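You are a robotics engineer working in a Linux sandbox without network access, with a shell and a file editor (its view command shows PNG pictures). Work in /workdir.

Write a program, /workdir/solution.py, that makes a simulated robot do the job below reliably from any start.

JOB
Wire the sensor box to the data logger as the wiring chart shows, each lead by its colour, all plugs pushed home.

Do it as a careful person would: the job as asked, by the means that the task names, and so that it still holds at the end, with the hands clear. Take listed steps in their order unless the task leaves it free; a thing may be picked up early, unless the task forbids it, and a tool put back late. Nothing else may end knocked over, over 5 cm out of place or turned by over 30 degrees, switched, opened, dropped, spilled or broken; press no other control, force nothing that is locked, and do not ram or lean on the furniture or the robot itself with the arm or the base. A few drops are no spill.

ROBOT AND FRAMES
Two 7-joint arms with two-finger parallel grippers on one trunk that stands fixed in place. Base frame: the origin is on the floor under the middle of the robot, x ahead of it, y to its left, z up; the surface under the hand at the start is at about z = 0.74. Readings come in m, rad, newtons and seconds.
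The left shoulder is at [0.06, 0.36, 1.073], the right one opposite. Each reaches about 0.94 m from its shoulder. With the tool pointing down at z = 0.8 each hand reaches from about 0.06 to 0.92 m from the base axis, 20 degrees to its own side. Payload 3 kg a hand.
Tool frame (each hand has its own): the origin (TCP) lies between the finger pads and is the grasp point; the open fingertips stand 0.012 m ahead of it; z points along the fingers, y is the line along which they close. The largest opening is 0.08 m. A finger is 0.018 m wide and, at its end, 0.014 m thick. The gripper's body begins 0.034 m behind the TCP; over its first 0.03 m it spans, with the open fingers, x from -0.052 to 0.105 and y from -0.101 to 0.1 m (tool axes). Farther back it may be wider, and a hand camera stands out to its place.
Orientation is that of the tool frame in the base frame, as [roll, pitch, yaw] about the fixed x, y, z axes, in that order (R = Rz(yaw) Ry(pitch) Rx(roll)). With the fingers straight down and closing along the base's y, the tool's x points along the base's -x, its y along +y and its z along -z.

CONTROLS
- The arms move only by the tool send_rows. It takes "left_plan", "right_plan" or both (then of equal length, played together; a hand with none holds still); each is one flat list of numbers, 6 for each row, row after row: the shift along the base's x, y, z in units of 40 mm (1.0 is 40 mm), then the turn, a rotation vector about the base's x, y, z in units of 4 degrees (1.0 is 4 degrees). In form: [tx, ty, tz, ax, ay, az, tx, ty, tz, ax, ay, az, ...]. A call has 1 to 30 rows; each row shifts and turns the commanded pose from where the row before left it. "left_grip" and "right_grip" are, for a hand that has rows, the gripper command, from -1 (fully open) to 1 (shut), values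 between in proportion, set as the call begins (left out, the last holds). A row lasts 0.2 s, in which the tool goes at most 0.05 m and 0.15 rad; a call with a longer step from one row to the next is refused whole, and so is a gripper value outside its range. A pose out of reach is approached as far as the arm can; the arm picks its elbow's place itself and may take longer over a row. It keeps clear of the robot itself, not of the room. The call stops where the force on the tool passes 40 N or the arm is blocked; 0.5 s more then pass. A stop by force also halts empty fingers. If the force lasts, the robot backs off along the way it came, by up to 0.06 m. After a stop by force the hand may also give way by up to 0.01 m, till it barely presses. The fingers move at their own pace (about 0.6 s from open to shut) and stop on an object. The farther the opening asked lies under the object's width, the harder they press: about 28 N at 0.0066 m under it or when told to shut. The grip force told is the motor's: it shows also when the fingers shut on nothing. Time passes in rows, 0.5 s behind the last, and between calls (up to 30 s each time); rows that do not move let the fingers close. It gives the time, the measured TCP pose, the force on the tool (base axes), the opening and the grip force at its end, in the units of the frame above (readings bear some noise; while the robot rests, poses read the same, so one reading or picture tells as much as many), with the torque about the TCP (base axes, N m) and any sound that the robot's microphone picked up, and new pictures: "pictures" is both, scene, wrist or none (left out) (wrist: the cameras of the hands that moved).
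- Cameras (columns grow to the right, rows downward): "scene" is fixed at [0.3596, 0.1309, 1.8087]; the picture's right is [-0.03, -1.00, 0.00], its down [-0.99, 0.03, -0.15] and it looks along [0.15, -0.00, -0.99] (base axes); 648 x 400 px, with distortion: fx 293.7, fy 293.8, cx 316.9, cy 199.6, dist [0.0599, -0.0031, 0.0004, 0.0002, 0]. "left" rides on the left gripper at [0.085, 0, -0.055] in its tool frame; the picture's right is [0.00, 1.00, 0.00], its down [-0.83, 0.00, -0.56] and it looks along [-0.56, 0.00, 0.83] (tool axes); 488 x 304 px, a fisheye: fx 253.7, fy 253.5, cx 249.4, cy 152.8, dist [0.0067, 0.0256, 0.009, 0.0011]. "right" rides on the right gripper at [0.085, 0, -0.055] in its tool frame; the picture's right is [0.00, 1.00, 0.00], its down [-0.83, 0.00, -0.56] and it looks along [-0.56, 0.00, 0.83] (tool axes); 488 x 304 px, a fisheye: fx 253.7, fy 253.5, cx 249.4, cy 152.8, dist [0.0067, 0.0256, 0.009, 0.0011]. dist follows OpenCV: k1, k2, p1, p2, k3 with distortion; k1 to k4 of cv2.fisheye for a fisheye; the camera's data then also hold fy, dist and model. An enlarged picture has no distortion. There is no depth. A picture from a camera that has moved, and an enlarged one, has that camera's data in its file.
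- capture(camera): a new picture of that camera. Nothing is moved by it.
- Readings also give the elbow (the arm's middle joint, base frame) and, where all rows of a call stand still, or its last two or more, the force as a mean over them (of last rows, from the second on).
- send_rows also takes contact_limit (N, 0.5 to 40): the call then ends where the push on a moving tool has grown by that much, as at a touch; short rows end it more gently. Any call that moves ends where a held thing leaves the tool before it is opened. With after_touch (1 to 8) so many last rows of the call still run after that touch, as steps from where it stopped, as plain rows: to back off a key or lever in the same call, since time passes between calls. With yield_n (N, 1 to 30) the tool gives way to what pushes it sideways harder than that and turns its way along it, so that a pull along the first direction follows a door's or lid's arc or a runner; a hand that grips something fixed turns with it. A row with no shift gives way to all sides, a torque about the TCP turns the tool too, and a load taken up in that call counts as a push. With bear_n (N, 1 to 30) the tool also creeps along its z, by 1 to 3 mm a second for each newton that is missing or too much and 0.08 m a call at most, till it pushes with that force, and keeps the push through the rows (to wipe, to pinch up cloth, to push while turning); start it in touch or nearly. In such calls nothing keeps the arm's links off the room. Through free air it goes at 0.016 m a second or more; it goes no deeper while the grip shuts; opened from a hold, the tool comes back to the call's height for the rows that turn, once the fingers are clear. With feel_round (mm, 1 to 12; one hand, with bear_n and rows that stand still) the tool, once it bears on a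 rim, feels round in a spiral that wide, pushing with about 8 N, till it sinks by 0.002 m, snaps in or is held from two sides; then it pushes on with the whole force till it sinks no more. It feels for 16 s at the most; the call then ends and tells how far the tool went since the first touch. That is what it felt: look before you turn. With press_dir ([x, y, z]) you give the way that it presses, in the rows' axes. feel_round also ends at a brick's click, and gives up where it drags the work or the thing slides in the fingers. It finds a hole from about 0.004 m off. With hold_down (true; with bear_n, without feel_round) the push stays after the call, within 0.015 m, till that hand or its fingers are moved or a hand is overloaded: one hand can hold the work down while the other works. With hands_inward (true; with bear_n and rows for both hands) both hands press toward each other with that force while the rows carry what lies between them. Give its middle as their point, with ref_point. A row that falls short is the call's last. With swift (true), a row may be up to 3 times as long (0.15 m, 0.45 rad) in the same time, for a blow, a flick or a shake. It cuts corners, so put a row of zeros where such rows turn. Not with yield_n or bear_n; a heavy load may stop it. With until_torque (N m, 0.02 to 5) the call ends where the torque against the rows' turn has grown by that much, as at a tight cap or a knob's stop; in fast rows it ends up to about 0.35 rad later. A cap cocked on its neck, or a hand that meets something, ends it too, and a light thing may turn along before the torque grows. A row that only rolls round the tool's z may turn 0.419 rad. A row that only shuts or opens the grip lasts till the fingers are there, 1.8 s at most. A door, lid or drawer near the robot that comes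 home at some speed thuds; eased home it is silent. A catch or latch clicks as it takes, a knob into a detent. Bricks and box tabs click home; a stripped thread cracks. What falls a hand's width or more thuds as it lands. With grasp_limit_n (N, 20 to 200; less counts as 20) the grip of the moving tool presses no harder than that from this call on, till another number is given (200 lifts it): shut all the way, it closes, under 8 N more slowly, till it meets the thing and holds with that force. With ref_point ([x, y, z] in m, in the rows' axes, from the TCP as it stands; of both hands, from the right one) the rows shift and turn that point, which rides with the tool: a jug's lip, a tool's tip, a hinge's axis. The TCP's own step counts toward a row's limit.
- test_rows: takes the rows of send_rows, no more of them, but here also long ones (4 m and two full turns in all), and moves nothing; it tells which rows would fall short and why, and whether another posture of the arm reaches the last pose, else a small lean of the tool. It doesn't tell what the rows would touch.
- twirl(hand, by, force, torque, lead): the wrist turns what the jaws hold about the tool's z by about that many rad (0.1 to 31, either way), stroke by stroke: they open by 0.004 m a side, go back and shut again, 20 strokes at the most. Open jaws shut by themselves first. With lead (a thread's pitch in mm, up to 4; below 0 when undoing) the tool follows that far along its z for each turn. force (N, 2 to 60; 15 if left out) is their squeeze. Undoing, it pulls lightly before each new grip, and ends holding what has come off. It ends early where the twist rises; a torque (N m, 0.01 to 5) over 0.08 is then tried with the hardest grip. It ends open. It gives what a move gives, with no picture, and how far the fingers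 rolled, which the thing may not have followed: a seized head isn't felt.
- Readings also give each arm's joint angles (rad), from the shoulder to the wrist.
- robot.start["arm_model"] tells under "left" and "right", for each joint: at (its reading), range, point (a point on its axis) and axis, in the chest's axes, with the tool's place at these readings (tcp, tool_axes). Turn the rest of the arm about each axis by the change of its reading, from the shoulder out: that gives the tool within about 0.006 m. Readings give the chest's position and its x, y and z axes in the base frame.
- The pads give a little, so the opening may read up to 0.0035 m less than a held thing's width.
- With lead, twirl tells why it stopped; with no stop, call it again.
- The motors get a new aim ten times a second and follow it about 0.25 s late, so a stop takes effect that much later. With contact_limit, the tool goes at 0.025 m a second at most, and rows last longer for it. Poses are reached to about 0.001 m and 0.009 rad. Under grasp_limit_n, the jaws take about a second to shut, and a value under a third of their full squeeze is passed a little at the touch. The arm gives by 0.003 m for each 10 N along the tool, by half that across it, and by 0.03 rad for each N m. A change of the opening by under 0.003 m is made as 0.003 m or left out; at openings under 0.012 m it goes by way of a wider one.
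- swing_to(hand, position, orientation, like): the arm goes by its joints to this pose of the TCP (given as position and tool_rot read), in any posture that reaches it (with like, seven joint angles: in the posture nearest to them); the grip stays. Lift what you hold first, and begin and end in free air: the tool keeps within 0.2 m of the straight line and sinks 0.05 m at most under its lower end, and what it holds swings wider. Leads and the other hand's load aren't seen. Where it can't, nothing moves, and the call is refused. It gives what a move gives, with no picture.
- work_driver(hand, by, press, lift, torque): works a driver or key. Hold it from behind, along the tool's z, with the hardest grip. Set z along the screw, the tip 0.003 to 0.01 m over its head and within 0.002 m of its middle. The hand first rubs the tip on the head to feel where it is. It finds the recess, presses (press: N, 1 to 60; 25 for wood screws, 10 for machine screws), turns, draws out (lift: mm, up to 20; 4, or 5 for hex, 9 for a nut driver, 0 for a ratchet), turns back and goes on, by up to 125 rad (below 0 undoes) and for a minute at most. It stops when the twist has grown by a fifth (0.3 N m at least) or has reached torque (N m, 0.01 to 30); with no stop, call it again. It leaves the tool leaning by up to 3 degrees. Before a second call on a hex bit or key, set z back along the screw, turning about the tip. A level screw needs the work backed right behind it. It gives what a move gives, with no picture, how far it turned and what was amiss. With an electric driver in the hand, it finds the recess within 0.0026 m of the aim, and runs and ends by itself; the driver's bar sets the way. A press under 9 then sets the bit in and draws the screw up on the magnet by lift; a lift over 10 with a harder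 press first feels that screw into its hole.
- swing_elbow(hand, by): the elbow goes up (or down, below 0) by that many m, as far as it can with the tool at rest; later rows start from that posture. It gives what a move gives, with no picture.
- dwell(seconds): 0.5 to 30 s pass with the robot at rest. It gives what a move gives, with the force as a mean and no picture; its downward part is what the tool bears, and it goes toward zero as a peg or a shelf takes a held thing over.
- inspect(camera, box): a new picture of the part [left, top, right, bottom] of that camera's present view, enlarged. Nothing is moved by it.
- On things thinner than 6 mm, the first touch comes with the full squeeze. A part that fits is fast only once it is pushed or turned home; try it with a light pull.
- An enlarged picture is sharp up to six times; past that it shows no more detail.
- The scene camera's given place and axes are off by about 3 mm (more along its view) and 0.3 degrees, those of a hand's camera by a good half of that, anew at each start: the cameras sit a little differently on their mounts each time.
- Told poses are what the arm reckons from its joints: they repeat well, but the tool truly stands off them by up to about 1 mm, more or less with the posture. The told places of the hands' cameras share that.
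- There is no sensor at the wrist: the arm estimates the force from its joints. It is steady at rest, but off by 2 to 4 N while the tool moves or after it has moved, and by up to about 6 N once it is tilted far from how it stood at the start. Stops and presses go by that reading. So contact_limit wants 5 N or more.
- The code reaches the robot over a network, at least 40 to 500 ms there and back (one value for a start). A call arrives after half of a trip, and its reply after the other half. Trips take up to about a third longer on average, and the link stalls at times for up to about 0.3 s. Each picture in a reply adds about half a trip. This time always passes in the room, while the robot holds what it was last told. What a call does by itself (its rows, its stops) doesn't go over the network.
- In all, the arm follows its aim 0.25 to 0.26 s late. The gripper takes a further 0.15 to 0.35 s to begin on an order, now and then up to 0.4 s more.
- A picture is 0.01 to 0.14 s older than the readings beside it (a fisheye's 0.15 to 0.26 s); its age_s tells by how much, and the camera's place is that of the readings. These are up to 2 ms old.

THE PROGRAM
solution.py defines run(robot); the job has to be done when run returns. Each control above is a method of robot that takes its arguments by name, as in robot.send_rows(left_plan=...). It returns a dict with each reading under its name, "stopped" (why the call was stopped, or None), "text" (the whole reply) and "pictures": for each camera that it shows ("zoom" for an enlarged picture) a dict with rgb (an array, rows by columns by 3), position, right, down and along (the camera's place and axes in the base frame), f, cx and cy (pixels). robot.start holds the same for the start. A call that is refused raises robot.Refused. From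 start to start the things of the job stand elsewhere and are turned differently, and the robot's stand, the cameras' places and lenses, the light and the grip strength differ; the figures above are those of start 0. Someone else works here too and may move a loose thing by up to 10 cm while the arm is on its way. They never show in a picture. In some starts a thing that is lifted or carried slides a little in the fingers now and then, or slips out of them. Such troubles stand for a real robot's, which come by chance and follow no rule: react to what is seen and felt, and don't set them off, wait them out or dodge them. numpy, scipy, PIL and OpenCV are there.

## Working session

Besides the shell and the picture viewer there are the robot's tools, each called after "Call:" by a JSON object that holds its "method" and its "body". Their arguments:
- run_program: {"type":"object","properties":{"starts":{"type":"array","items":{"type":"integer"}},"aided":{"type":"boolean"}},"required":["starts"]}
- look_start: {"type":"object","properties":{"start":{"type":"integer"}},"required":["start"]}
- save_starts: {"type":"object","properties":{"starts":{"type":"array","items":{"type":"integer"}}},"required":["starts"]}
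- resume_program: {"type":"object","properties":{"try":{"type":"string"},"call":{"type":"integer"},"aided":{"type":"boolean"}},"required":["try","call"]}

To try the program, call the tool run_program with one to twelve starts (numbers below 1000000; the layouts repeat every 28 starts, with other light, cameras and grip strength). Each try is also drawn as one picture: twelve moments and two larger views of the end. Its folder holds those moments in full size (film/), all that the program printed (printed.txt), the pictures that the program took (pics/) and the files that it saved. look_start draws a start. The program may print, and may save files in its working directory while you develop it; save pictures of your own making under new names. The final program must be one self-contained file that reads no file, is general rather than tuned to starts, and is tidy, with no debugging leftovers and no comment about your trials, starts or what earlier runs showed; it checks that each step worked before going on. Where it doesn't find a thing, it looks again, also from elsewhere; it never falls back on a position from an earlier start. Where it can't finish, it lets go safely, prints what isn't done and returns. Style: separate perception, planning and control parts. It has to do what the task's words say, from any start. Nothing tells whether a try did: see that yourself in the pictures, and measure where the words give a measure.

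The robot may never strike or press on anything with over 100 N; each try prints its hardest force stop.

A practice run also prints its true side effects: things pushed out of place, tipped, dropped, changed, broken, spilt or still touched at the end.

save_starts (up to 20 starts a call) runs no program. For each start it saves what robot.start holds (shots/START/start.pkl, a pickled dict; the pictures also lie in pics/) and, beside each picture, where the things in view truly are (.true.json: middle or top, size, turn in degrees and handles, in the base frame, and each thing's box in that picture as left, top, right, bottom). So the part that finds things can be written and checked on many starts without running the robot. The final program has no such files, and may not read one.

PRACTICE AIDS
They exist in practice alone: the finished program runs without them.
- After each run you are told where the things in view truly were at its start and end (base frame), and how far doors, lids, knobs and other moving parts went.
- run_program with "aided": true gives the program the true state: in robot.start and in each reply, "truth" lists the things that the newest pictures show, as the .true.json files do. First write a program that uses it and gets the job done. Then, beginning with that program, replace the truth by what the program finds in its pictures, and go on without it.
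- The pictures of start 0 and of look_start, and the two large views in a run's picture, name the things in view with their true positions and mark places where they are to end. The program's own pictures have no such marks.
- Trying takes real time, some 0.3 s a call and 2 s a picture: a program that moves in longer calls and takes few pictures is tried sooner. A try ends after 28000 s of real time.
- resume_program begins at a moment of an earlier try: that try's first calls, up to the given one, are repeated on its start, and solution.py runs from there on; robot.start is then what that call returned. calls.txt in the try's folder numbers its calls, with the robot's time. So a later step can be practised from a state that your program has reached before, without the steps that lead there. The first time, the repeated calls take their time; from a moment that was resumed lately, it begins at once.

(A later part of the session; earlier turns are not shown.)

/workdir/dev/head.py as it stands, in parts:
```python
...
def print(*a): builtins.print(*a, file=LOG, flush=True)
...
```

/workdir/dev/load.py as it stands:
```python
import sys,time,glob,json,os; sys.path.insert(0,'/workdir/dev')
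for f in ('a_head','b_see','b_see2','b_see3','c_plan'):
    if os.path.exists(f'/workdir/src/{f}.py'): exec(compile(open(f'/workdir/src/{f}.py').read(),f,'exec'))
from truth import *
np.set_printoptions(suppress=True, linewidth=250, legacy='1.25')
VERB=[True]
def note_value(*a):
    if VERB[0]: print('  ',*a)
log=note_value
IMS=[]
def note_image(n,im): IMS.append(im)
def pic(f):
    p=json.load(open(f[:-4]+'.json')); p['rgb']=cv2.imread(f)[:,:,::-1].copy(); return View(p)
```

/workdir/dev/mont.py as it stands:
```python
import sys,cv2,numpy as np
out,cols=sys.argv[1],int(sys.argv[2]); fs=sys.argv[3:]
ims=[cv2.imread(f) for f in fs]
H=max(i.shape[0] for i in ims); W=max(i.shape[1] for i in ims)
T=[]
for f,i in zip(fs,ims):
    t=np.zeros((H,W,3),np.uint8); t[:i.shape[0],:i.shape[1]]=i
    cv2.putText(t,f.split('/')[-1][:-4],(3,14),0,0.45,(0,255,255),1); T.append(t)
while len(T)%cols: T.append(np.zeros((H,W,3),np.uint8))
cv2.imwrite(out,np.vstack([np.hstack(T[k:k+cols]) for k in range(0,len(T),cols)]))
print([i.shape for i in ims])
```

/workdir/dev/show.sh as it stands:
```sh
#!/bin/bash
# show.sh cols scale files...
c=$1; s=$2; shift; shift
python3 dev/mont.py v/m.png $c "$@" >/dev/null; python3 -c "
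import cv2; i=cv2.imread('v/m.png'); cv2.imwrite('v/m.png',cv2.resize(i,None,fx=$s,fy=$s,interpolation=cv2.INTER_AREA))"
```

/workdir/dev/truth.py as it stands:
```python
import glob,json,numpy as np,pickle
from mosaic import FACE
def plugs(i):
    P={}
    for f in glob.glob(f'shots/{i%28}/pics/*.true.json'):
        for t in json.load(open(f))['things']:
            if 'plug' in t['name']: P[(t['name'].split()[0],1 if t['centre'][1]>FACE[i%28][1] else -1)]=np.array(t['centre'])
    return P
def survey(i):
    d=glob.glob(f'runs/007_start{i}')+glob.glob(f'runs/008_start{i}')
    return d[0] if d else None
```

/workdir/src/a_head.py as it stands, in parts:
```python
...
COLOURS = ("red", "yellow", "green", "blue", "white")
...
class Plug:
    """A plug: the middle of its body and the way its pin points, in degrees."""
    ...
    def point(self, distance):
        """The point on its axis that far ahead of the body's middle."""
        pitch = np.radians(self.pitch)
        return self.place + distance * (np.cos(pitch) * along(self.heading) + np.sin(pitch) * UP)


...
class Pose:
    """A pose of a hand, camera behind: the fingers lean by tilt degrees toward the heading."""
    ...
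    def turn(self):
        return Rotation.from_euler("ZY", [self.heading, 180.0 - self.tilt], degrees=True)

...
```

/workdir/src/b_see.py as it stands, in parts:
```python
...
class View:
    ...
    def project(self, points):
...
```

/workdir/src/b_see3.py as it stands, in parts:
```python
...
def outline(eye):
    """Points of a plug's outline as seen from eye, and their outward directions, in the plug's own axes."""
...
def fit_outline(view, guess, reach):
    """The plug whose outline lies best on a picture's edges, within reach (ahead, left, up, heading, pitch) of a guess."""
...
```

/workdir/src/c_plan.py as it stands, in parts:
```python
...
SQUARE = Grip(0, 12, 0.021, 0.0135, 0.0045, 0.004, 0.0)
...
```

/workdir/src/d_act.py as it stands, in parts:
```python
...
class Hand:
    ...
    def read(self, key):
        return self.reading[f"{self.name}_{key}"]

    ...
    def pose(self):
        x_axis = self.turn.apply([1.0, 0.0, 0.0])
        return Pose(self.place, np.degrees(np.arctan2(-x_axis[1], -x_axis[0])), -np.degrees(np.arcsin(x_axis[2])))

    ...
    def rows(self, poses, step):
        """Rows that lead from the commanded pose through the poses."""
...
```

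View /workdir/runs/016_start0/film.png

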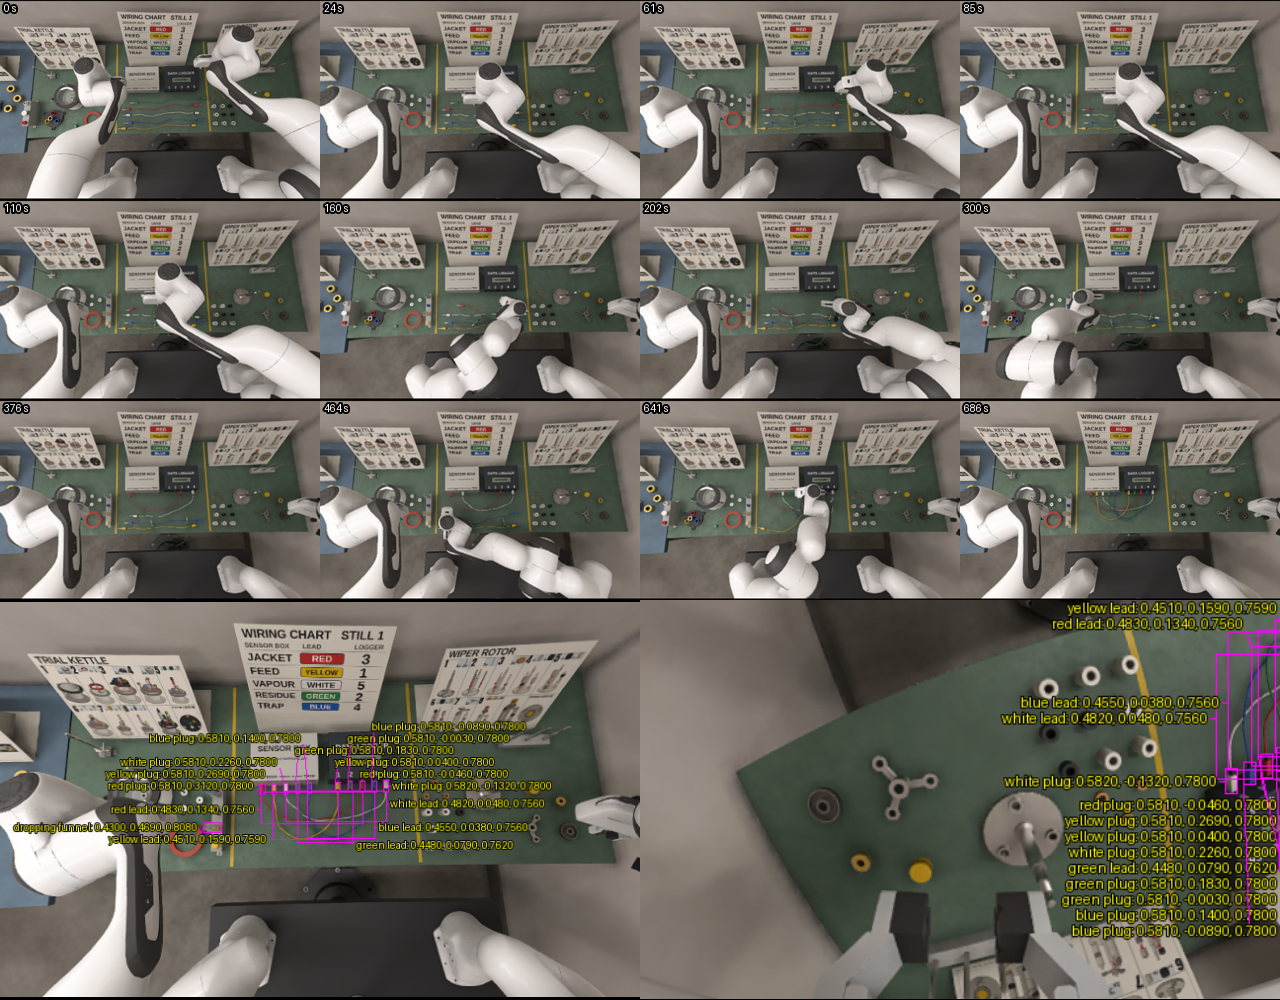

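```bash
cd /workdir; grep -e SCENE runs/016_start0/log.txt | sed -E 's/\)[01]\.[0-9]+/)/g' | cut -c1-200 | head -12; grep -n -i -e 'stopped' runs/016_start0/log.txt | grep -v contact_limit | cut -c1-420; dev/show.sh 4 0.55 $(ls runs/016_start0/dbg*held.png | sed -n '1p;2p;3p;4p;5p;7p;9p;10p')
```

```text
SCENE 1 b(211,-264,-89) b(220,233,91) g(75,193,92) g(54,-304,-87) r(103,-245,-88) r(124,251,92) w(160,-250,-89) w(165,247,90) y(248,-220,-89) y(258,277,91)
SCENE 2 b(212,-263,-89) b(219,235,90) g(65,-274,-95) g(217,54,175) r(103,-244,-88) r(123,253,92) w(160,-249,-90) w(164,249,90) y(248,-219,-89) y(257,279,91)
SCENE 3 b(212,-264,-89) b(220,232,91) g(218,54,176) g(142,-219,-101) r(103,-245,-87) r(125,251,92) w(161,-250,-89) w(165,247,90) y(248,-221,-89) y(259,277,91)
SCENE 4 b(212,-264,-89) b(220,232,90) g(159,-198,-121) g(217,53,176) r(66,-176,10) r(123,221,102) w(191,-249,-101) w(166,246,90) y(248,-220,-88) y(258,277,92)
SCENE 5 b(220,232,90) b(212,-264,-89) g(159,-201,-130) g(217,54,176) r(66,-196,-26) r(83,250,58) w(194,-247,-101) w(165,247,90) y(248,-220,-89) y(259,277,91)
SCENE 6 b(212,-263,-88) b(219,235,91) g(217,43,129) g(200,-196,-48) r(99,149,81) r(97,-220,-9) w(196,-247,-98) w(164,249,90) y(248,-219,-89) y(258,279,91)
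SCENE 7 b(212,-262,-89) b(219,235,90) g(241,74,20) g(197,-196,-28) r(130,181,66) r(98,-221,-7) w(195,-247,-98) w(164,249,89) y(247,-219,-89) y(257,280,91)
SCENE 8 b(212,-264,-88) b(220,233,90) g(198,-198,-28) g(241,73,21) r(130,182,61) w(196,-248,-98) w(165,247,90) y(249,-220,-78) y(259,277,92)
SCENE 9 b(219,234,91) b(212,-264,-88) g(241,74,20) g(197,-197,-28) r(58,225,15) w(195,-247,-98) w(164,249,90) y(248,-220,-78) y(258,279,91)
SCENE 10 b(212,-262,-88) b(219,235,91) g(240,74,21) g(198,-197,-28) w(196,-247,-98) w(164,249,90) y(249,-219,-79) y(257,280,91)
SCENE 11 b(215,-264,-91) b(219,235,90) g(225,-174,-4) g(241,74,21) w(131,-223,-92) w(164,253,80) y(248,-219,-78) y(258,279,91)
SCENE 12 b(216,-264,-91) b(219,235,90) g(225,-174,-4) g(241,74,21) w(172,198,87) y(249,-219,-78) y(258,279,91)
136:    223.7 r rows 4  -> [ 0.573  -0.0465  0.8162] 0.4 13.8 F [-1.6, -0.2, -0.4] w 0.0213 q [ 0.46  0.52  0.07  2.14 -0.5   0.3   0.97] stopped in row 2 (right hand): the force on the tool passed its limit at 40 N (the readings are from after the stop); the commanded pose is now the measured one ['stopped in row 2 (right hand): the force on the tool passed its limit at 40 N (the readings are from after the stop); t
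266:    448.7 l rows 16  -> [ 0.408  -0.1341  0.8103] -67.9 9.5 F [-0.2, 1.1, -1.6] w 0.0 q [ 0.99  0.54 -0.02  2.12  0.15  0.33 -0.36] stopped in row 6 (left hand): the held thing left the tool; the commanded pose is now the measured one ['stopped in row 6 (left hand): the held thing left the tool; the commanded pose is now the measured one']
267:TROUBLE stopped in row 6 (left hand): the held thing left the tool; the commanded pose is now the measured one
286:    483.7 r rows 5 {'bear_n': 12, 'press_dir': [0.999997610872095, -0.0021859208819205163, 0.0], 'feel_round': 6} -> [0.5543 0.1404 0.7925] -0.3 9.9 F [0.0, 0.0, -1.2] w 0.0129 q [ 1.14  0.85 -0.37  1.65  0.26  0.58  0.7 ] stopped in row 5 (right hand): it sank and bears again, or is held from two sides; the commanded pose is now the measured one ['the right tool went since the first touch: [0.0066, 0.0002, 0.000
308:    523.9 l rows 5 {'bear_n': 12, 'press_dir': [0.9999959369067939, 0.002850643770004097, 0.0], 'feel_round': 6} -> [ 0.556  -0.0894  0.7913] 0.4 12.7 F [-2.7, 1.0, -1.7] w 0.0133 q [ 1.17  0.78 -0.43  1.84  0.3   0.44  0.63] stopped in row 5 (left hand): it sank and bears again, or is held from two sides; the commanded pose is now the measured one ['the left tool went since the first touch: [0.0072, 0.0001, 0.00
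350:    597.6 r rows 5 {'bear_n': 12, 'press_dir': [0.999997610872095, -0.0021859208819205163, 0.0], 'feel_round': 6} -> [0.5444 0.1816 0.7972] 1.0 5.2 F [-2.7, 0.0, -0.3] w 0.0133 q [ 1.04  0.89 -0.24  1.48  0.18  0.72  0.74] stopped in row 5 (right hand): it sank and bears again, or is held from two sides; the commanded pose is now the measured one ['the right tool went since the first touch: [0.007, -0.0016, 0.007
351:    599.5 r rows 15 {'bear_n': 30, 'press_dir': [0.999991459679662, 0.004132864350420398, 0.0]} -> [0.5478 0.182  0.7954] 0.8 4.5 F [0.4, 0.7, -0.3] w 0.0129 q [ 1.03  0.91 -0.23  1.45  0.18  0.75  0.75] stopped in row 6 (right hand): the force on the tool passed its limit at 40 N (the readings are from after the stop); the commanded pose is now the measured one ['stopped in row 6 (right hand): the force on the t
352:    602.6 r rows 15 {'bear_n': 30, 'press_dir': [0.999991459679662, 0.004132864350420398, 0.0]} -> [0.575  0.1835 0.7952] 0.5 3.2 F [-3.2, -2.1, 1.8] w 0.0129 q [ 0.98  0.98 -0.22  1.3   0.18  0.84  0.73] stopped in row 13 (right hand): the force on the tool passed its limit at 51 N (the readings are from after the stop); the commanded pose is now the measured one ['heard: snap', 'stopped in row 13 (right hand): 
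```

View /workdir/v/m.png

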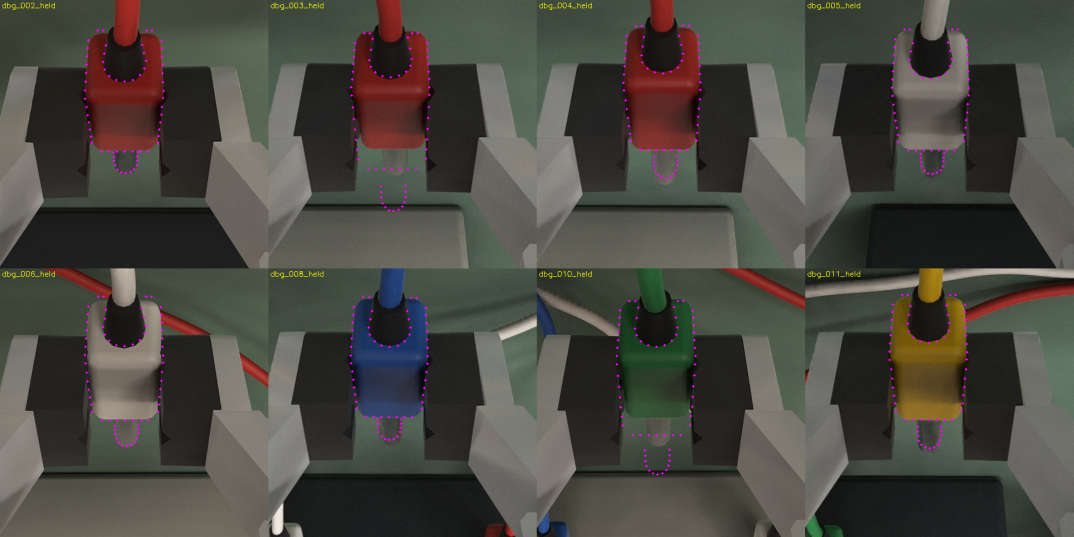

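```bash
cd /workdir; sed -n '122,137p;283,290p;346,355p' runs/016_start0/log.txt | sed -E "s/'press_dir': \[[^]]*\]//; s/ q \[[^]]*\]//; s/; the commanded pose is now the measured one//; s/\['stopped[^']*'\]//" | cut -c1-330
```

```text
   test every row is in reach
    201.8 r rows 4 {'right_grip': 0.475} -> [ 0.482  -0.1298  0.8232] -6.8 11.8 F [-0.2, -0.2, 0.5] w 0.0213  
   again [ 0.0007 -0.0004  0.    ] 0.6 0.77
    203.9 r rows 2  -> [ 0.4823 -0.1302  0.7778] -6.3 11.8 F [-1.1, -1.3, 0.9] w 0.0213  
    206.8 r rows 11 {'contact_limit': 5} -> [ 0.4831 -0.1304  0.7581] -6.3 11.8 F [-0.5, -2.0, -0.5] w 0.0213  
    208.1 r rows 1 {'right_grip': 1.0} -> [ 0.4831 -0.1305  0.7581] -6.3 11.9 F [-0.4, -2.0, -0.5] w 0.0133  
    210.8 r rows 9  -> [ 0.4235 -0.0465  0.8105] 0.2 -0.2 F [-0.5, -1.0, -0.5] w 0.0133  
   held tip [-0.3 -0.3 -1.2] head -0.7 pitch -1.7 0.63
   mouth [-0.02  -0.008  0.   ] 0.0
    213.5 r rows 8  -> [ 0.5281 -0.046   0.7916] 0.7 13.6 F [-1.6, 0.2, -0.2] w 0.0133  
    216.8 r rows 13 {'contact_limit': 6} -> [ 0.5511 -0.0463  0.791 ] 0.6 13.5 F [-3.9, -2.6, -0.9] w 0.0133  
    220.5 r rows 15 {'bear_n': 30, } -> [ 0.5675 -0.0454  0.7903] 0.8 12.7 F [-28.6, -4.4, 5.1] w 0.0133  ['heard: snap']
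   home True [ 2.4  0.7 -0.6]
    222.6 r rows 1 {'right_grip': 0.475} -> [ 0.5676 -0.0455  0.7903] 0.7 12.8 F [0.0, 0.2, 0.5] w 0.0213  
    223.7 r rows 4  -> [ 0.573  -0.0465  0.8162] 0.4 13.8 F [-1.6, -0.2, -0.4] w 0.0213 stopped in row 2 (right hand): the force on the tool passed its limit at 40 N (the readings are from after the stop) 
    226.1 r swing -> [0.4538 0.0909 1.1068] -0.1 -12.8 F [-0.5, 1.1, -0.7] w 0.0213  
   mouth [-0.02  -0.008  0.   ] 0.0
    476.8 r rows 8  -> [0.5302 0.1395 0.7923] -0.4 10.6 F [0.4, 0.2, 0.6] w 0.0133  
    479.0 r rows 13 {'contact_limit': 6} -> [0.5401 0.14   0.7919] -0.3 10.4 F [0.1, -0.7, -0.5] w 0.0133 stopped in row 7 (right hand): the force on the tool changed by as much as was asked; the commanded pose now lies on the row's line, as far along as the tool got ["stopped in row 7 (right hand): the force on the tool changed
    483.7 r rows 5 {'bear_n': 12, , 'feel_round': 6} -> [0.5543 0.1404 0.7925] -0.3 9.9 F [0.0, 0.0, -1.2] w 0.0129 stopped in row 5 (right hand): it sank and bears again, or is held from two sides ['the right tool went since the first touch: [0.0066, 0.0002, 0.0001]', 'stopped in row 5 (right hand): it sank and bears again, or 
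    487.4 r rows 15 {'bear_n': 30, } -> [0.5669 0.1407 0.7914] -0.1 9.0 F [-28.8, -8.0, 6.2] w 0.0133  ['heard: snap']
   home True [ 0.3  1.2 -0.5]
    489.8 r rows 1 {'right_grip': 0.475} -> [0.5668 0.1406 0.7914] -0.1 9.0 F [-1.1, 0.2, 1.0] w 0.0213  
    491.4 r rows 4  -> [0.5778 0.14   0.9709] -0.2 10.0 F [0.5, 0.3, -1.5] w 0.0213  
   held tip [ 1.3 -0.6  7.5] head -0.4 pitch 6.9 0.54
   mouth [-0.02  -0.008  0.   ] 0.0
    586.5 r rows 8  -> [0.532  0.1823 0.7903] 0.2 5.3 F [-1.1, 0.2, -0.8] w 0.0129  
    588.4 r rows 13 {'contact_limit': 6} -> [0.5372 0.1827 0.7901] 0.2 5.3 F [-0.7, -0.5, -2.9] w 0.0129 stopped in row 6 (right hand): the force on the tool changed by as much as was asked; the commanded pose now lies on the row's line, as far along as the tool got ["stopped in row 6 (right hand): the force on the tool changed 
    597.6 r rows 5 {'bear_n': 12, , 'feel_round': 6} -> [0.5444 0.1816 0.7972] 1.0 5.2 F [-2.7, 0.0, -0.3] w 0.0133 stopped in row 5 (right hand): it sank and bears again, or is held from two sides ['the right tool went since the first touch: [0.007, -0.0016, 0.0075]', 'stopped in row 5 (right hand): it sank and bears again, or 
    599.5 r rows 15 {'bear_n': 30, } -> [0.5478 0.182  0.7954] 0.8 4.5 F [0.4, 0.7, -0.3] w 0.0129 stopped in row 6 (right hand): the force on the tool passed its limit at 40 N (the readings are from after the stop) 
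    602.6 r rows 15 {'bear_n': 30, } -> [0.575  0.1835 0.7952] 0.5 3.2 F [-3.2, -2.1, 1.8] w 0.0129 stopped in row 13 (right hand): the force on the tool passed its limit at 51 N (the readings are from after the stop) ['heard: snap', 'stopped in row 13 (right hand): the force on the tool passed its limit at 51 N (the readings ar
   home True [6.7 0.9 5.6]
    603.9 r rows 1 {'right_grip': 0.475} -> [0.575  0.1835 0.7952] 0.5 3.2 F [-1.2, 0.9, -0.2] w 0.0209  
    605.4 r rows 4  -> [0.5752 0.1836 0.9695] 0.5 3.0 F [0.8, 0.2, -1.6] w 0.0209  
```

```bash
cd /workdir; cat > dev/held.py <<'E'
exec(open('dev/load.py').read())
import re
def helds(run):
    """(view, expected plug) for each in-hand picture of a run"""
    L=open(run+'/log.txt').read().split('\n'); out=[]
    mount={m[1]:np.array(m[2].split(),float) for l in L if (m:=re.match(r'\s+mount (\w+) \[(.*)\]',l))}
    F=[f for f in sorted(glob.glob(run+'/pics/*_zoom.png'))]
    V=[pic(f) for f in F]
    for k,l in enumerate(L):
        if l.startswith('MOVE'): col={c[0]:c for c in COLOURS}.get(l[5])
        if l.startswith('   held'):
            m=re.search(r' ([lr]) rows.*-> \[(.*?)\] (\S+) (\S+)',L[k-1]); p=Pose(np.array(m[2].split(),float),float(m[3]),float(m[4]))
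            eye=p.place+p.turn.apply([.085,0,-.055]); v=min(V,key=lambda v:np.linalg.norm(v.eye-eye)); V.remove(v)
            v.eye=v.eye+p.turn.apply(mount['left' if m[1]=='l' else 'right'])
            q=Plug(col,np.zeros(3),0); g=SQUARE.pose(q); t=p.turn*g.turn.inv(); x,y,z=t.apply([1,0,0])
            out.append((v,Plug(col,p.place+t.apply(-g.place),np.degrees(np.arctan2(y,x)),np.degrees(np.arcsin(z)))))
    return out
def draw(v,p):
    ax=Rotation.from_euler("ZY",[p.heading,-p.pitch],degrees=True)
    pts,_=outline(ax.inv().apply(v.eye-p.place)); im=cv2.resize(np.clip(v.rgb*1.5,0,255).astype(np.uint8),None,fx=1.6,fy=1.6,interpolation=cv2.INTER_CUBIC)
    U=(v.project(p.place+ax.apply(pts))+.5)*1.6-.5
    for u in U: cv2.circle(im,tuple(int(x) for x in np.rint(u)),1,(255,0,255),-1)
    c=U.mean(0).astype(int); return np.pad(im,((300,300),(300,300),(0,0)))[c[1]+300-220:c[1]+300+260,c[0]+300-140:c[0]+300+140]
E
cat > /tmp/t.py <<'E'
exec(open('dev/held.py').read())
H=helds('runs/016_start0'); ims=[]
for v,e in H:
    p=fit_outline(v,e,(1e-4,0.002,0.002,2,3)); ax=Rotation.from_euler("ZY",[e.heading,-e.pitch],degrees=True)
    print(e.colour,(ax.inv().apply(p.place-e.place)*1e3).round(1),round(p.heading-e.heading,1),round(p.pitch-e.pitch,1),round(float(p.score),2),(ax.inv().apply(p.point(.044)-e.point(.044))*1e3).round(1))
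    ims.append(draw(v,p))
cv2.imwrite('v/m.png',np.hstack([ims[k] for k in (1,4,8,9)])[:,:,::-1])
E
python3 /tmp/t.py
```

```text
red [ 2.2  0.3 -1.5] -0.5 -1.1 0.67 [ 2.2 -0.1 -2.4]
red [ 3.9 -0.1 -1.6] 0.4 0.6 0.64 [ 3.9  0.2 -1.1]
red [ 4.1 -0.3 -2.3] 0.2 4.1 0.63 [ 4.  -0.1  0.9]
white [ 1.7 -0.1 -1.1] -0.5 0.8 0.66 [ 1.7 -0.5 -0.6]
white [ 3.5  0.3 -3.2] 0.0 1.1 0.68 [ 3.5  0.3 -2.3]
blue [ 4.1  0.4 -2.8] 0.2 3.8 0.67 [4.  0.6 0.1]
blue [ 3.1 -0.2 -1.4] -0.5 0.9 0.63 [ 3.1 -0.6 -0.7]
green [ 4.5  0.4 -2.3] 0.0 0.8 0.61 [ 4.5  0.4 -1.7]
green [ 4.3  0.6 -2.6] 0.0 1.1 0.61 [ 4.2  0.6 -1.8]
yellow [ 2.9 -0.4 -1.7] -0.4 2.8 0.67 [ 2.9 -0.7  0.5]
yellow [ 3.2  0.4 -2.2] -0.2 1.1 0.67 [ 3.2  0.2 -1.3]
```

View /workdir/v/m.png

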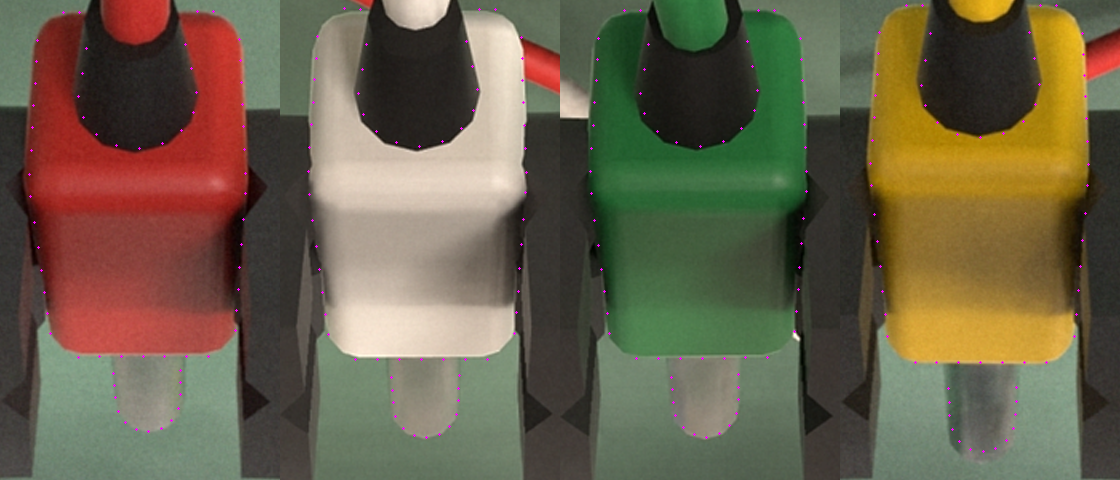

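```bash
cd /workdir; wc -l src/*; cat dev/build.sh; cat src/a_head.py; cat src/b_see.py
```

```text
  138 src/a_head.py
  145 src/b_see.py
  138 src/b_see2.py
  131 src/b_see3.py
  236 src/c_plan.py
  216 src/d_act.py
  126 src/e_job.py
   28 src/z_dbg.py
 1158 total
#!/bin/bash
cd /workdir
if [ "$1" = final ]; then cat src/a_head.py src/b_see.py src/b_see2.py src/b_see3.py src/c_plan.py src/d_act.py src/e_job.py | grep -v '#DBG' > solution.py
else cat src/a_head.py src/z_dbg.py src/b_see.py src/b_see2.py src/b_see3.py src/c_plan.py src/d_act.py src/e_job.py $1 > solution.py; fi
python3 -m py_compile solution.py && wc -l solution.py
"""Wire the sensor box to the data logger as the wiring chart shows.

Perception finds the boxes, reads the chart and locates the plugs in the hands' pictures.
Planning picks a grasp that clears everything near, and shifts a plug that has none.
Control moves the arms, grips, and pushes each plug home by feel.
"""
import itertools
from collections import Counter
from dataclasses import dataclass, replace

import cv2
import numpy as np
from scipy.optimize import linear_sum_assignment
from scipy.spatial.transform import Rotation

# Sizes of the equipment, in metres.
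TABLE = 0.74
BOX_DEPTH, BOX_WIDTH, BOX_HEIGHT = 0.17, 0.235, 0.09
SOCKET_HEIGHT, SOCKET_PITCH, SOCKET_RADIUS = 0.04, 0.043, 0.0038
BODY_HALF, BODY_SIDE = 0.014, 0.007
PIN_TIP, PIN_RADIUS = 0.044, 0.003
SLEEVE_END, SLEEVE_RADIUS = 0.023, 0.0039
CABLE_LENGTH = 0.47
BAY_HALF = 0.345
CHART_BEHIND, CHART_LEAN = 0.19, np.radians(20)

COLOURS = ("red", "yellow", "green", "blue", "white")
UP = np.array([0.0, 0.0, 1.0])
CELL = 0.002


def along(heading):
    """Level unit vector for a heading in degrees, or one for each of an array of them."""
    angle = np.radians(heading)
    return np.stack([np.cos(angle), np.sin(angle), np.zeros_like(angle)], axis=-1)


def wrapped(angle):
    return (angle + 180.0) % 360.0 - 180.0


def grid(origin, down, right, rows, columns):
    """Points of a plane, laid out as the pixels of a picture."""
    return origin + np.multiply.outer(rows, down)[:, None] + np.multiply.outer(columns, right)


def block(place, heading, behind, ahead, half_width, top):
    """The corners of an upright block that stands on the table."""
    foot = np.array([place[0], place[1], 0.0])
    return np.array([foot + x * along(heading) + y * along(heading + 90) + z * UP
                     for x in (-behind, ahead) for y in (-half_width, half_width) for z in (TABLE, top)])


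@dataclass(eq=False)
class Plug:
    """A plug: the middle of its body and the way its pin points, in degrees."""
    colour: str
    place: np.ndarray
    heading: float
    pitch: float = 0.0
    score: float = 0.0

    @property
    def blocks(self):
        """Two blocks that enclose it: a thin one for its whole length and one for its body."""
        return [block(self.place, self.heading, behind, ahead, half, self.place[2] + half)
                for behind, ahead, half in ((SLEEVE_END, PIN_TIP, PIN_RADIUS), (BODY_HALF, BODY_HALF, BODY_SIDE))]

    def point(self, distance):
        """The point on its axis that far ahead of the body's middle."""
        pitch = np.radians(self.pitch)
        return self.place + distance * (np.cos(pitch) * along(self.heading) + np.sin(pitch) * UP)


@dataclass(eq=False)
class Socket:
    """A socket: the middle of its mouth, the heading into it and the lead that belongs in it."""
    place: np.ndarray
    heading: float
    colour: str = ""
    filled: bool = False

    @property
    def plug(self):
        """Its plug as it sits when it is home."""
        return Plug(self.colour, self.place - BODY_HALF * along(self.heading), self.heading)


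class Bench:
    """What stands fixed: the two boxes with their rows of sockets, and the table before them."""

    def __init__(self, rows):
        self.rows = rows
        self.sockets = rows[0] + rows[1]
        self.front = np.mean([socket.place for socket in self.sockets], axis=0) - SOCKET_HEIGHT * UP
        self.boxes = [block(row[2].place, row[2].heading, 0, BOX_DEPTH, BOX_WIDTH / 2, TABLE + BOX_HEIGHT)
                      for row in rows]
        self.area = grid(self.front, [1, 0, 0], [0, 1, 0], np.arange(-0.4, 0.2, CELL), np.arange(-0.5, 0.5, CELL))

    @property
    def seated(self):
        return [socket.plug for socket in self.sockets if socket.filled]

    def cells(self, points):
        """The row and the column of the area's cell under each point."""
        cells = np.rint((np.asarray(points)[..., :2] - self.area[0, 0, :2]) / CELL).astype(int)
        return tuple(np.moveaxis(np.clip(cells, 0, np.subtract(self.area.shape[:2], 1)), -1, 0))


@dataclass
class Scene:
    """What lies on the table: loose plugs, and for each cell the height of other things and its bareness."""
    plugs: list
    clutter: np.ndarray
    bare: np.ndarray


@dataclass
class Pose:
    """A pose of a hand, camera behind: the fingers lean by tilt degrees toward the heading."""
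    place: np.ndarray
    heading: float = 0.0
    tilt: float = 0.0

    @property
    def turn(self):
        return Rotation.from_euler("ZY", [self.heading, 180.0 - self.tilt], degrees=True)

    def shifted(self, shift):
        return replace(self, place=self.place + shift)

    def at_height(self, height):
        return self.shifted((height - self.place[2]) * UP)

    def toward(self, other, share):
        return Pose(self.place + share * (other.place - self.place),
                    self.heading + share * wrapped(other.heading - self.heading),
                    self.tilt + share * (other.tilt - self.tilt))


# ---------------------------------------------------------------- perception

# Greenness and warmth of each coloured lead, in log units from those of the mat.
CHROMA = {"red": (-0.59, 1.04), "yellow": (0.24, 1.19), "green": (0.42, -0.17), "blue": (-0.22, -0.77)}
# Edges of a finger's black pad against its grey metal: from, to and toward the metal, in the tool frame of a shut hand.
PAD_EDGES = (((0.0077, 0.0102, -0.0009), (0.0077, 0.0102, 0.0091), (0, 1, 0)),
             ((0.0077, 0.0085, -0.0056), (0.0077, 0.0025, -0.0116), (0, 0.71, -0.71)))


def ramp(value, low, high):
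    return np.clip((value - low) / (high - low), 0.0, 1.0)


def blurred(image, sigma):
    return cv2.GaussianBlur(np.asarray(image, np.float32), (0, 0), sigma)


class View:
    """A picture together with the geometry of the camera that took it."""

    def __init__(self, picture):
        self.rgb = picture["rgb"]
        self.eye = np.array(picture["position"], float)
        self.axes = Rotation.from_matrix([picture["right"], picture["down"], picture["along"]]).as_matrix()
        self.focal = np.array([picture["f"], picture.get("fy") or picture["f"]])
        self.centre = np.array([picture["cx"], picture["cy"]])
        self.fisheye = picture["dist"] if picture.get("model") == "fisheye" else None

    def project(self, points):
        local = (np.asarray(points, float) - self.eye) @ self.axes.T
        if self.fisheye is None:
            return local[..., :2] / np.maximum(local[..., 2:], 1e-4) * self.focal + self.centre
        radius = np.linalg.norm(local[..., :2], axis=-1, keepdims=True) + 1e-12
        angle = np.arctan2(radius, local[..., 2:])
        bent = angle * np.polyval([*self.fisheye[::-1], 1.0], angle ** 2)
        return local[..., :2] / radius * bent * self.focal + self.centre

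    def sample(self, image, points, outside=0.0):
        """The image's values where a two-dimensional array of points shows."""
        pixels = self.project(points).astype(np.float32)
        return cv2.remap(image, pixels[..., 0], pixels[..., 1], cv2.INTER_LINEAR,
                         borderMode=cv2.BORDER_CONSTANT, borderValue=(outside,) * 3)


class Tones(dict):
    """How much each pixel looks like mat, a lead's colour, grey metal or black, from 0 to 1."""

    def __init__(self, view, distance):
        super().__init__()
        self.view = view
        scale = view.focal[0] / distance
        log = np.log(blurred(view.rgb, max(0.6, 0.0003 * scale)) + 4.0)
        green = log[..., 1] - (log[..., 0] + log[..., 2]) / 2
        warm = log[..., 0] - log[..., 2]
        matlike = (green > 0.08) & (green < 0.24) & (np.abs(warm) < 0.4)
        usual = (np.median(green[matlike]), np.median(warm[matlike])) if matlike.mean() > 0.02 else (0.14, -0.04)
        green, warm = green - usual[0], warm - usual[1]
        self["mat"] = ramp(np.hypot(np.minimum(green, green / 2) / 0.07, warm / 0.18), 1.3, 0.7)
        self["mat"] *= ramp(green, 0.22, 0.14)
        light = log.mean(axis=2)
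        usual = np.median(light[matlike]) if matlike.mean() > 0.02 else np.median(light)
        small = [cv2.resize(image, None, fx=0.25, fy=0.25, interpolation=cv2.INTER_AREA)
                 for image in (light * self["mat"] + 0.01 * usual, self["mat"] + 0.01)]
        level = blurred(small[0], 0.004 * scale) / blurred(small[1], 0.004 * scale)
        self["light"] = light = light - cv2.resize(level, light.shape[::-1])
        for colour, (g, w) in CHROMA.items():
            share = (green * g + warm * w) / (g * g + w * w)
            astray = np.abs(green * w - warm * g) / (g * g + w * w)
            self[colour] = ramp(share, 0.15, 0.75) * ramp(astray - 0.3 * share, 0.2, 0.0)
        self["grey"] = ramp(green, -0.02, -0.11) * ramp(np.hypot(green + 0.14, warm - 0.08), 0.4, 0.25)
        self["white"] = self["grey"] * ramp(light, -0.3, 0.4)
        self["black"] = ramp(light, -0.2, -0.7) * ramp(green, 0.05, -0.05)
        for name in self:
            self[name] = self[name].astype(np.float32)

    def at(self, name, points):
        return self.view.sample(self[name], points)


def plug_scores(tones, colour, poses, margin):
    """How well plugs at the poses (x, y, z, heading, pitch) match a picture: body, pin, sleeve."""
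    turns = Rotation.from_euler("ZY", poses[:, 3:] * [1, -1], degrees=True).as_matrix()
    eye = np.einsum("nji,nj->ni", turns, tones.view.eye - poses[:, :3])

    def seen(name, local):
        local = np.broadcast_to(local, (len(poses), *np.shape(local)[-2:]))
        return tones.at(name, poses[:, None, :3] + local @ turns.transpose(0, 2, 1)).mean(axis=1)

    sides = [(x, s * BODY_SIDE, 0, s) for s in (1, -1) for x in np.linspace(-0.01, 0.01, 5)]
    ends = [(s * BODY_HALF, y, s, 0) for s in (1, -1) for y in (-0.005, -0.004, 0.004, 0.005)]
    outline = np.array(sides + ends)
    normal = np.c_[outline[:, 2:], np.zeros(len(outline))]
    rim = np.tile(np.c_[outline[:, :2], np.zeros(len(outline))], (len(poses), 1, 1))
    facing = np.einsum("nkj,kj->nk", eye[:, None] - rim, normal) > 0
    rim[..., 2] = np.where(facing, -BODY_SIDE, BODY_SIDE) * 0.9
    core = [(x, 0, BODY_SIDE) for x in np.linspace(-0.008, 0.008, 5)]
    body = (2 * seen(colour, rim - margin * normal) + seen(colour, core)) / 3 - seen(colour, rim + margin * normal)
    pin = np.array([(x, 0, 0) for x in np.linspace(0.028, PIN_TIP - 0.003, 5)])
    across = np.array([0, 1.0, 0])
    inner = np.vstack([pin + s * max(PIN_RADIUS - margin, 0) * across for s in (1, -1)])
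    outer = np.vstack([pin + s * (PIN_RADIUS + margin) * across for s in (1, -1)])
    sleeve = [(x, y, 0.002) for x in (-0.0185, -0.021) for y in (-0.0015, 0.0015)]
    return np.stack([body, seen("grey", inner) - seen("grey", outer), seen("black", sleeve)], axis=1)


def climb(score, start, steps, rounds=14):
    """Pattern search for the highest score near start; steps of zero stay fixed."""
    best, steps = np.array(start, float), np.array(steps, float)
    moves = np.array(list(itertools.product(*[(0, -1, 1) if step else (0,) for step in steps])))
    for _ in range(rounds):
        values = score(best + moves * steps)
        index = int(np.argmax(values))
        best = best + moves[index] * steps
        if index == 0:
            steps = steps / 2
    return best, values[index]


def fit_plug(tones, colour, place, reach, margin):
    """The plug that lies level within reach of a place and matches the picture best."""
    weights = np.array([0.6, 0.25, 0.15])
    offsets = np.arange(-reach, reach + 1e-6, 0.002)
    poses = np.array([(place[0] + dx, place[1] + dy, place[2], heading, 0.0)
                      for dx in offsets for dy in offsets for heading in range(0, 360, 10)])
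    start = poses[np.argmax(plug_scores(tones, colour, poses, 0.0025) @ weights)]
    pose, score = climb(lambda p: plug_scores(tones, colour, p, margin) @ weights, start, (0.001, 0.001, 0, 3, 0))
    return Plug(colour, pose[:3], wrapped(pose[3]), 0.0, score)


def find_plugs(tones, area):
    """Whatever looks somewhat like a plug on an area of the table."""
    level = area + BODY_SIDE * UP
    plugs = []
    for colour in COLOURS:
        tone = tones.at(colour, level)
        blobs = blurred(tone, 0.005 / CELL) - blurred(tone, 0.02 / CELL)
        for _ in range(10):
            row, column = np.unravel_index(np.argmax(blobs), blobs.shape)
            if blobs[row, column] < 0.36:
                break
            plugs.append(fit_plug(tones, colour, level[row, column], 0.008, 0.002))
            cv2.circle(blobs, (int(column), int(row)), int(0.02 / CELL), 0.0, -1)
    return plugs
```

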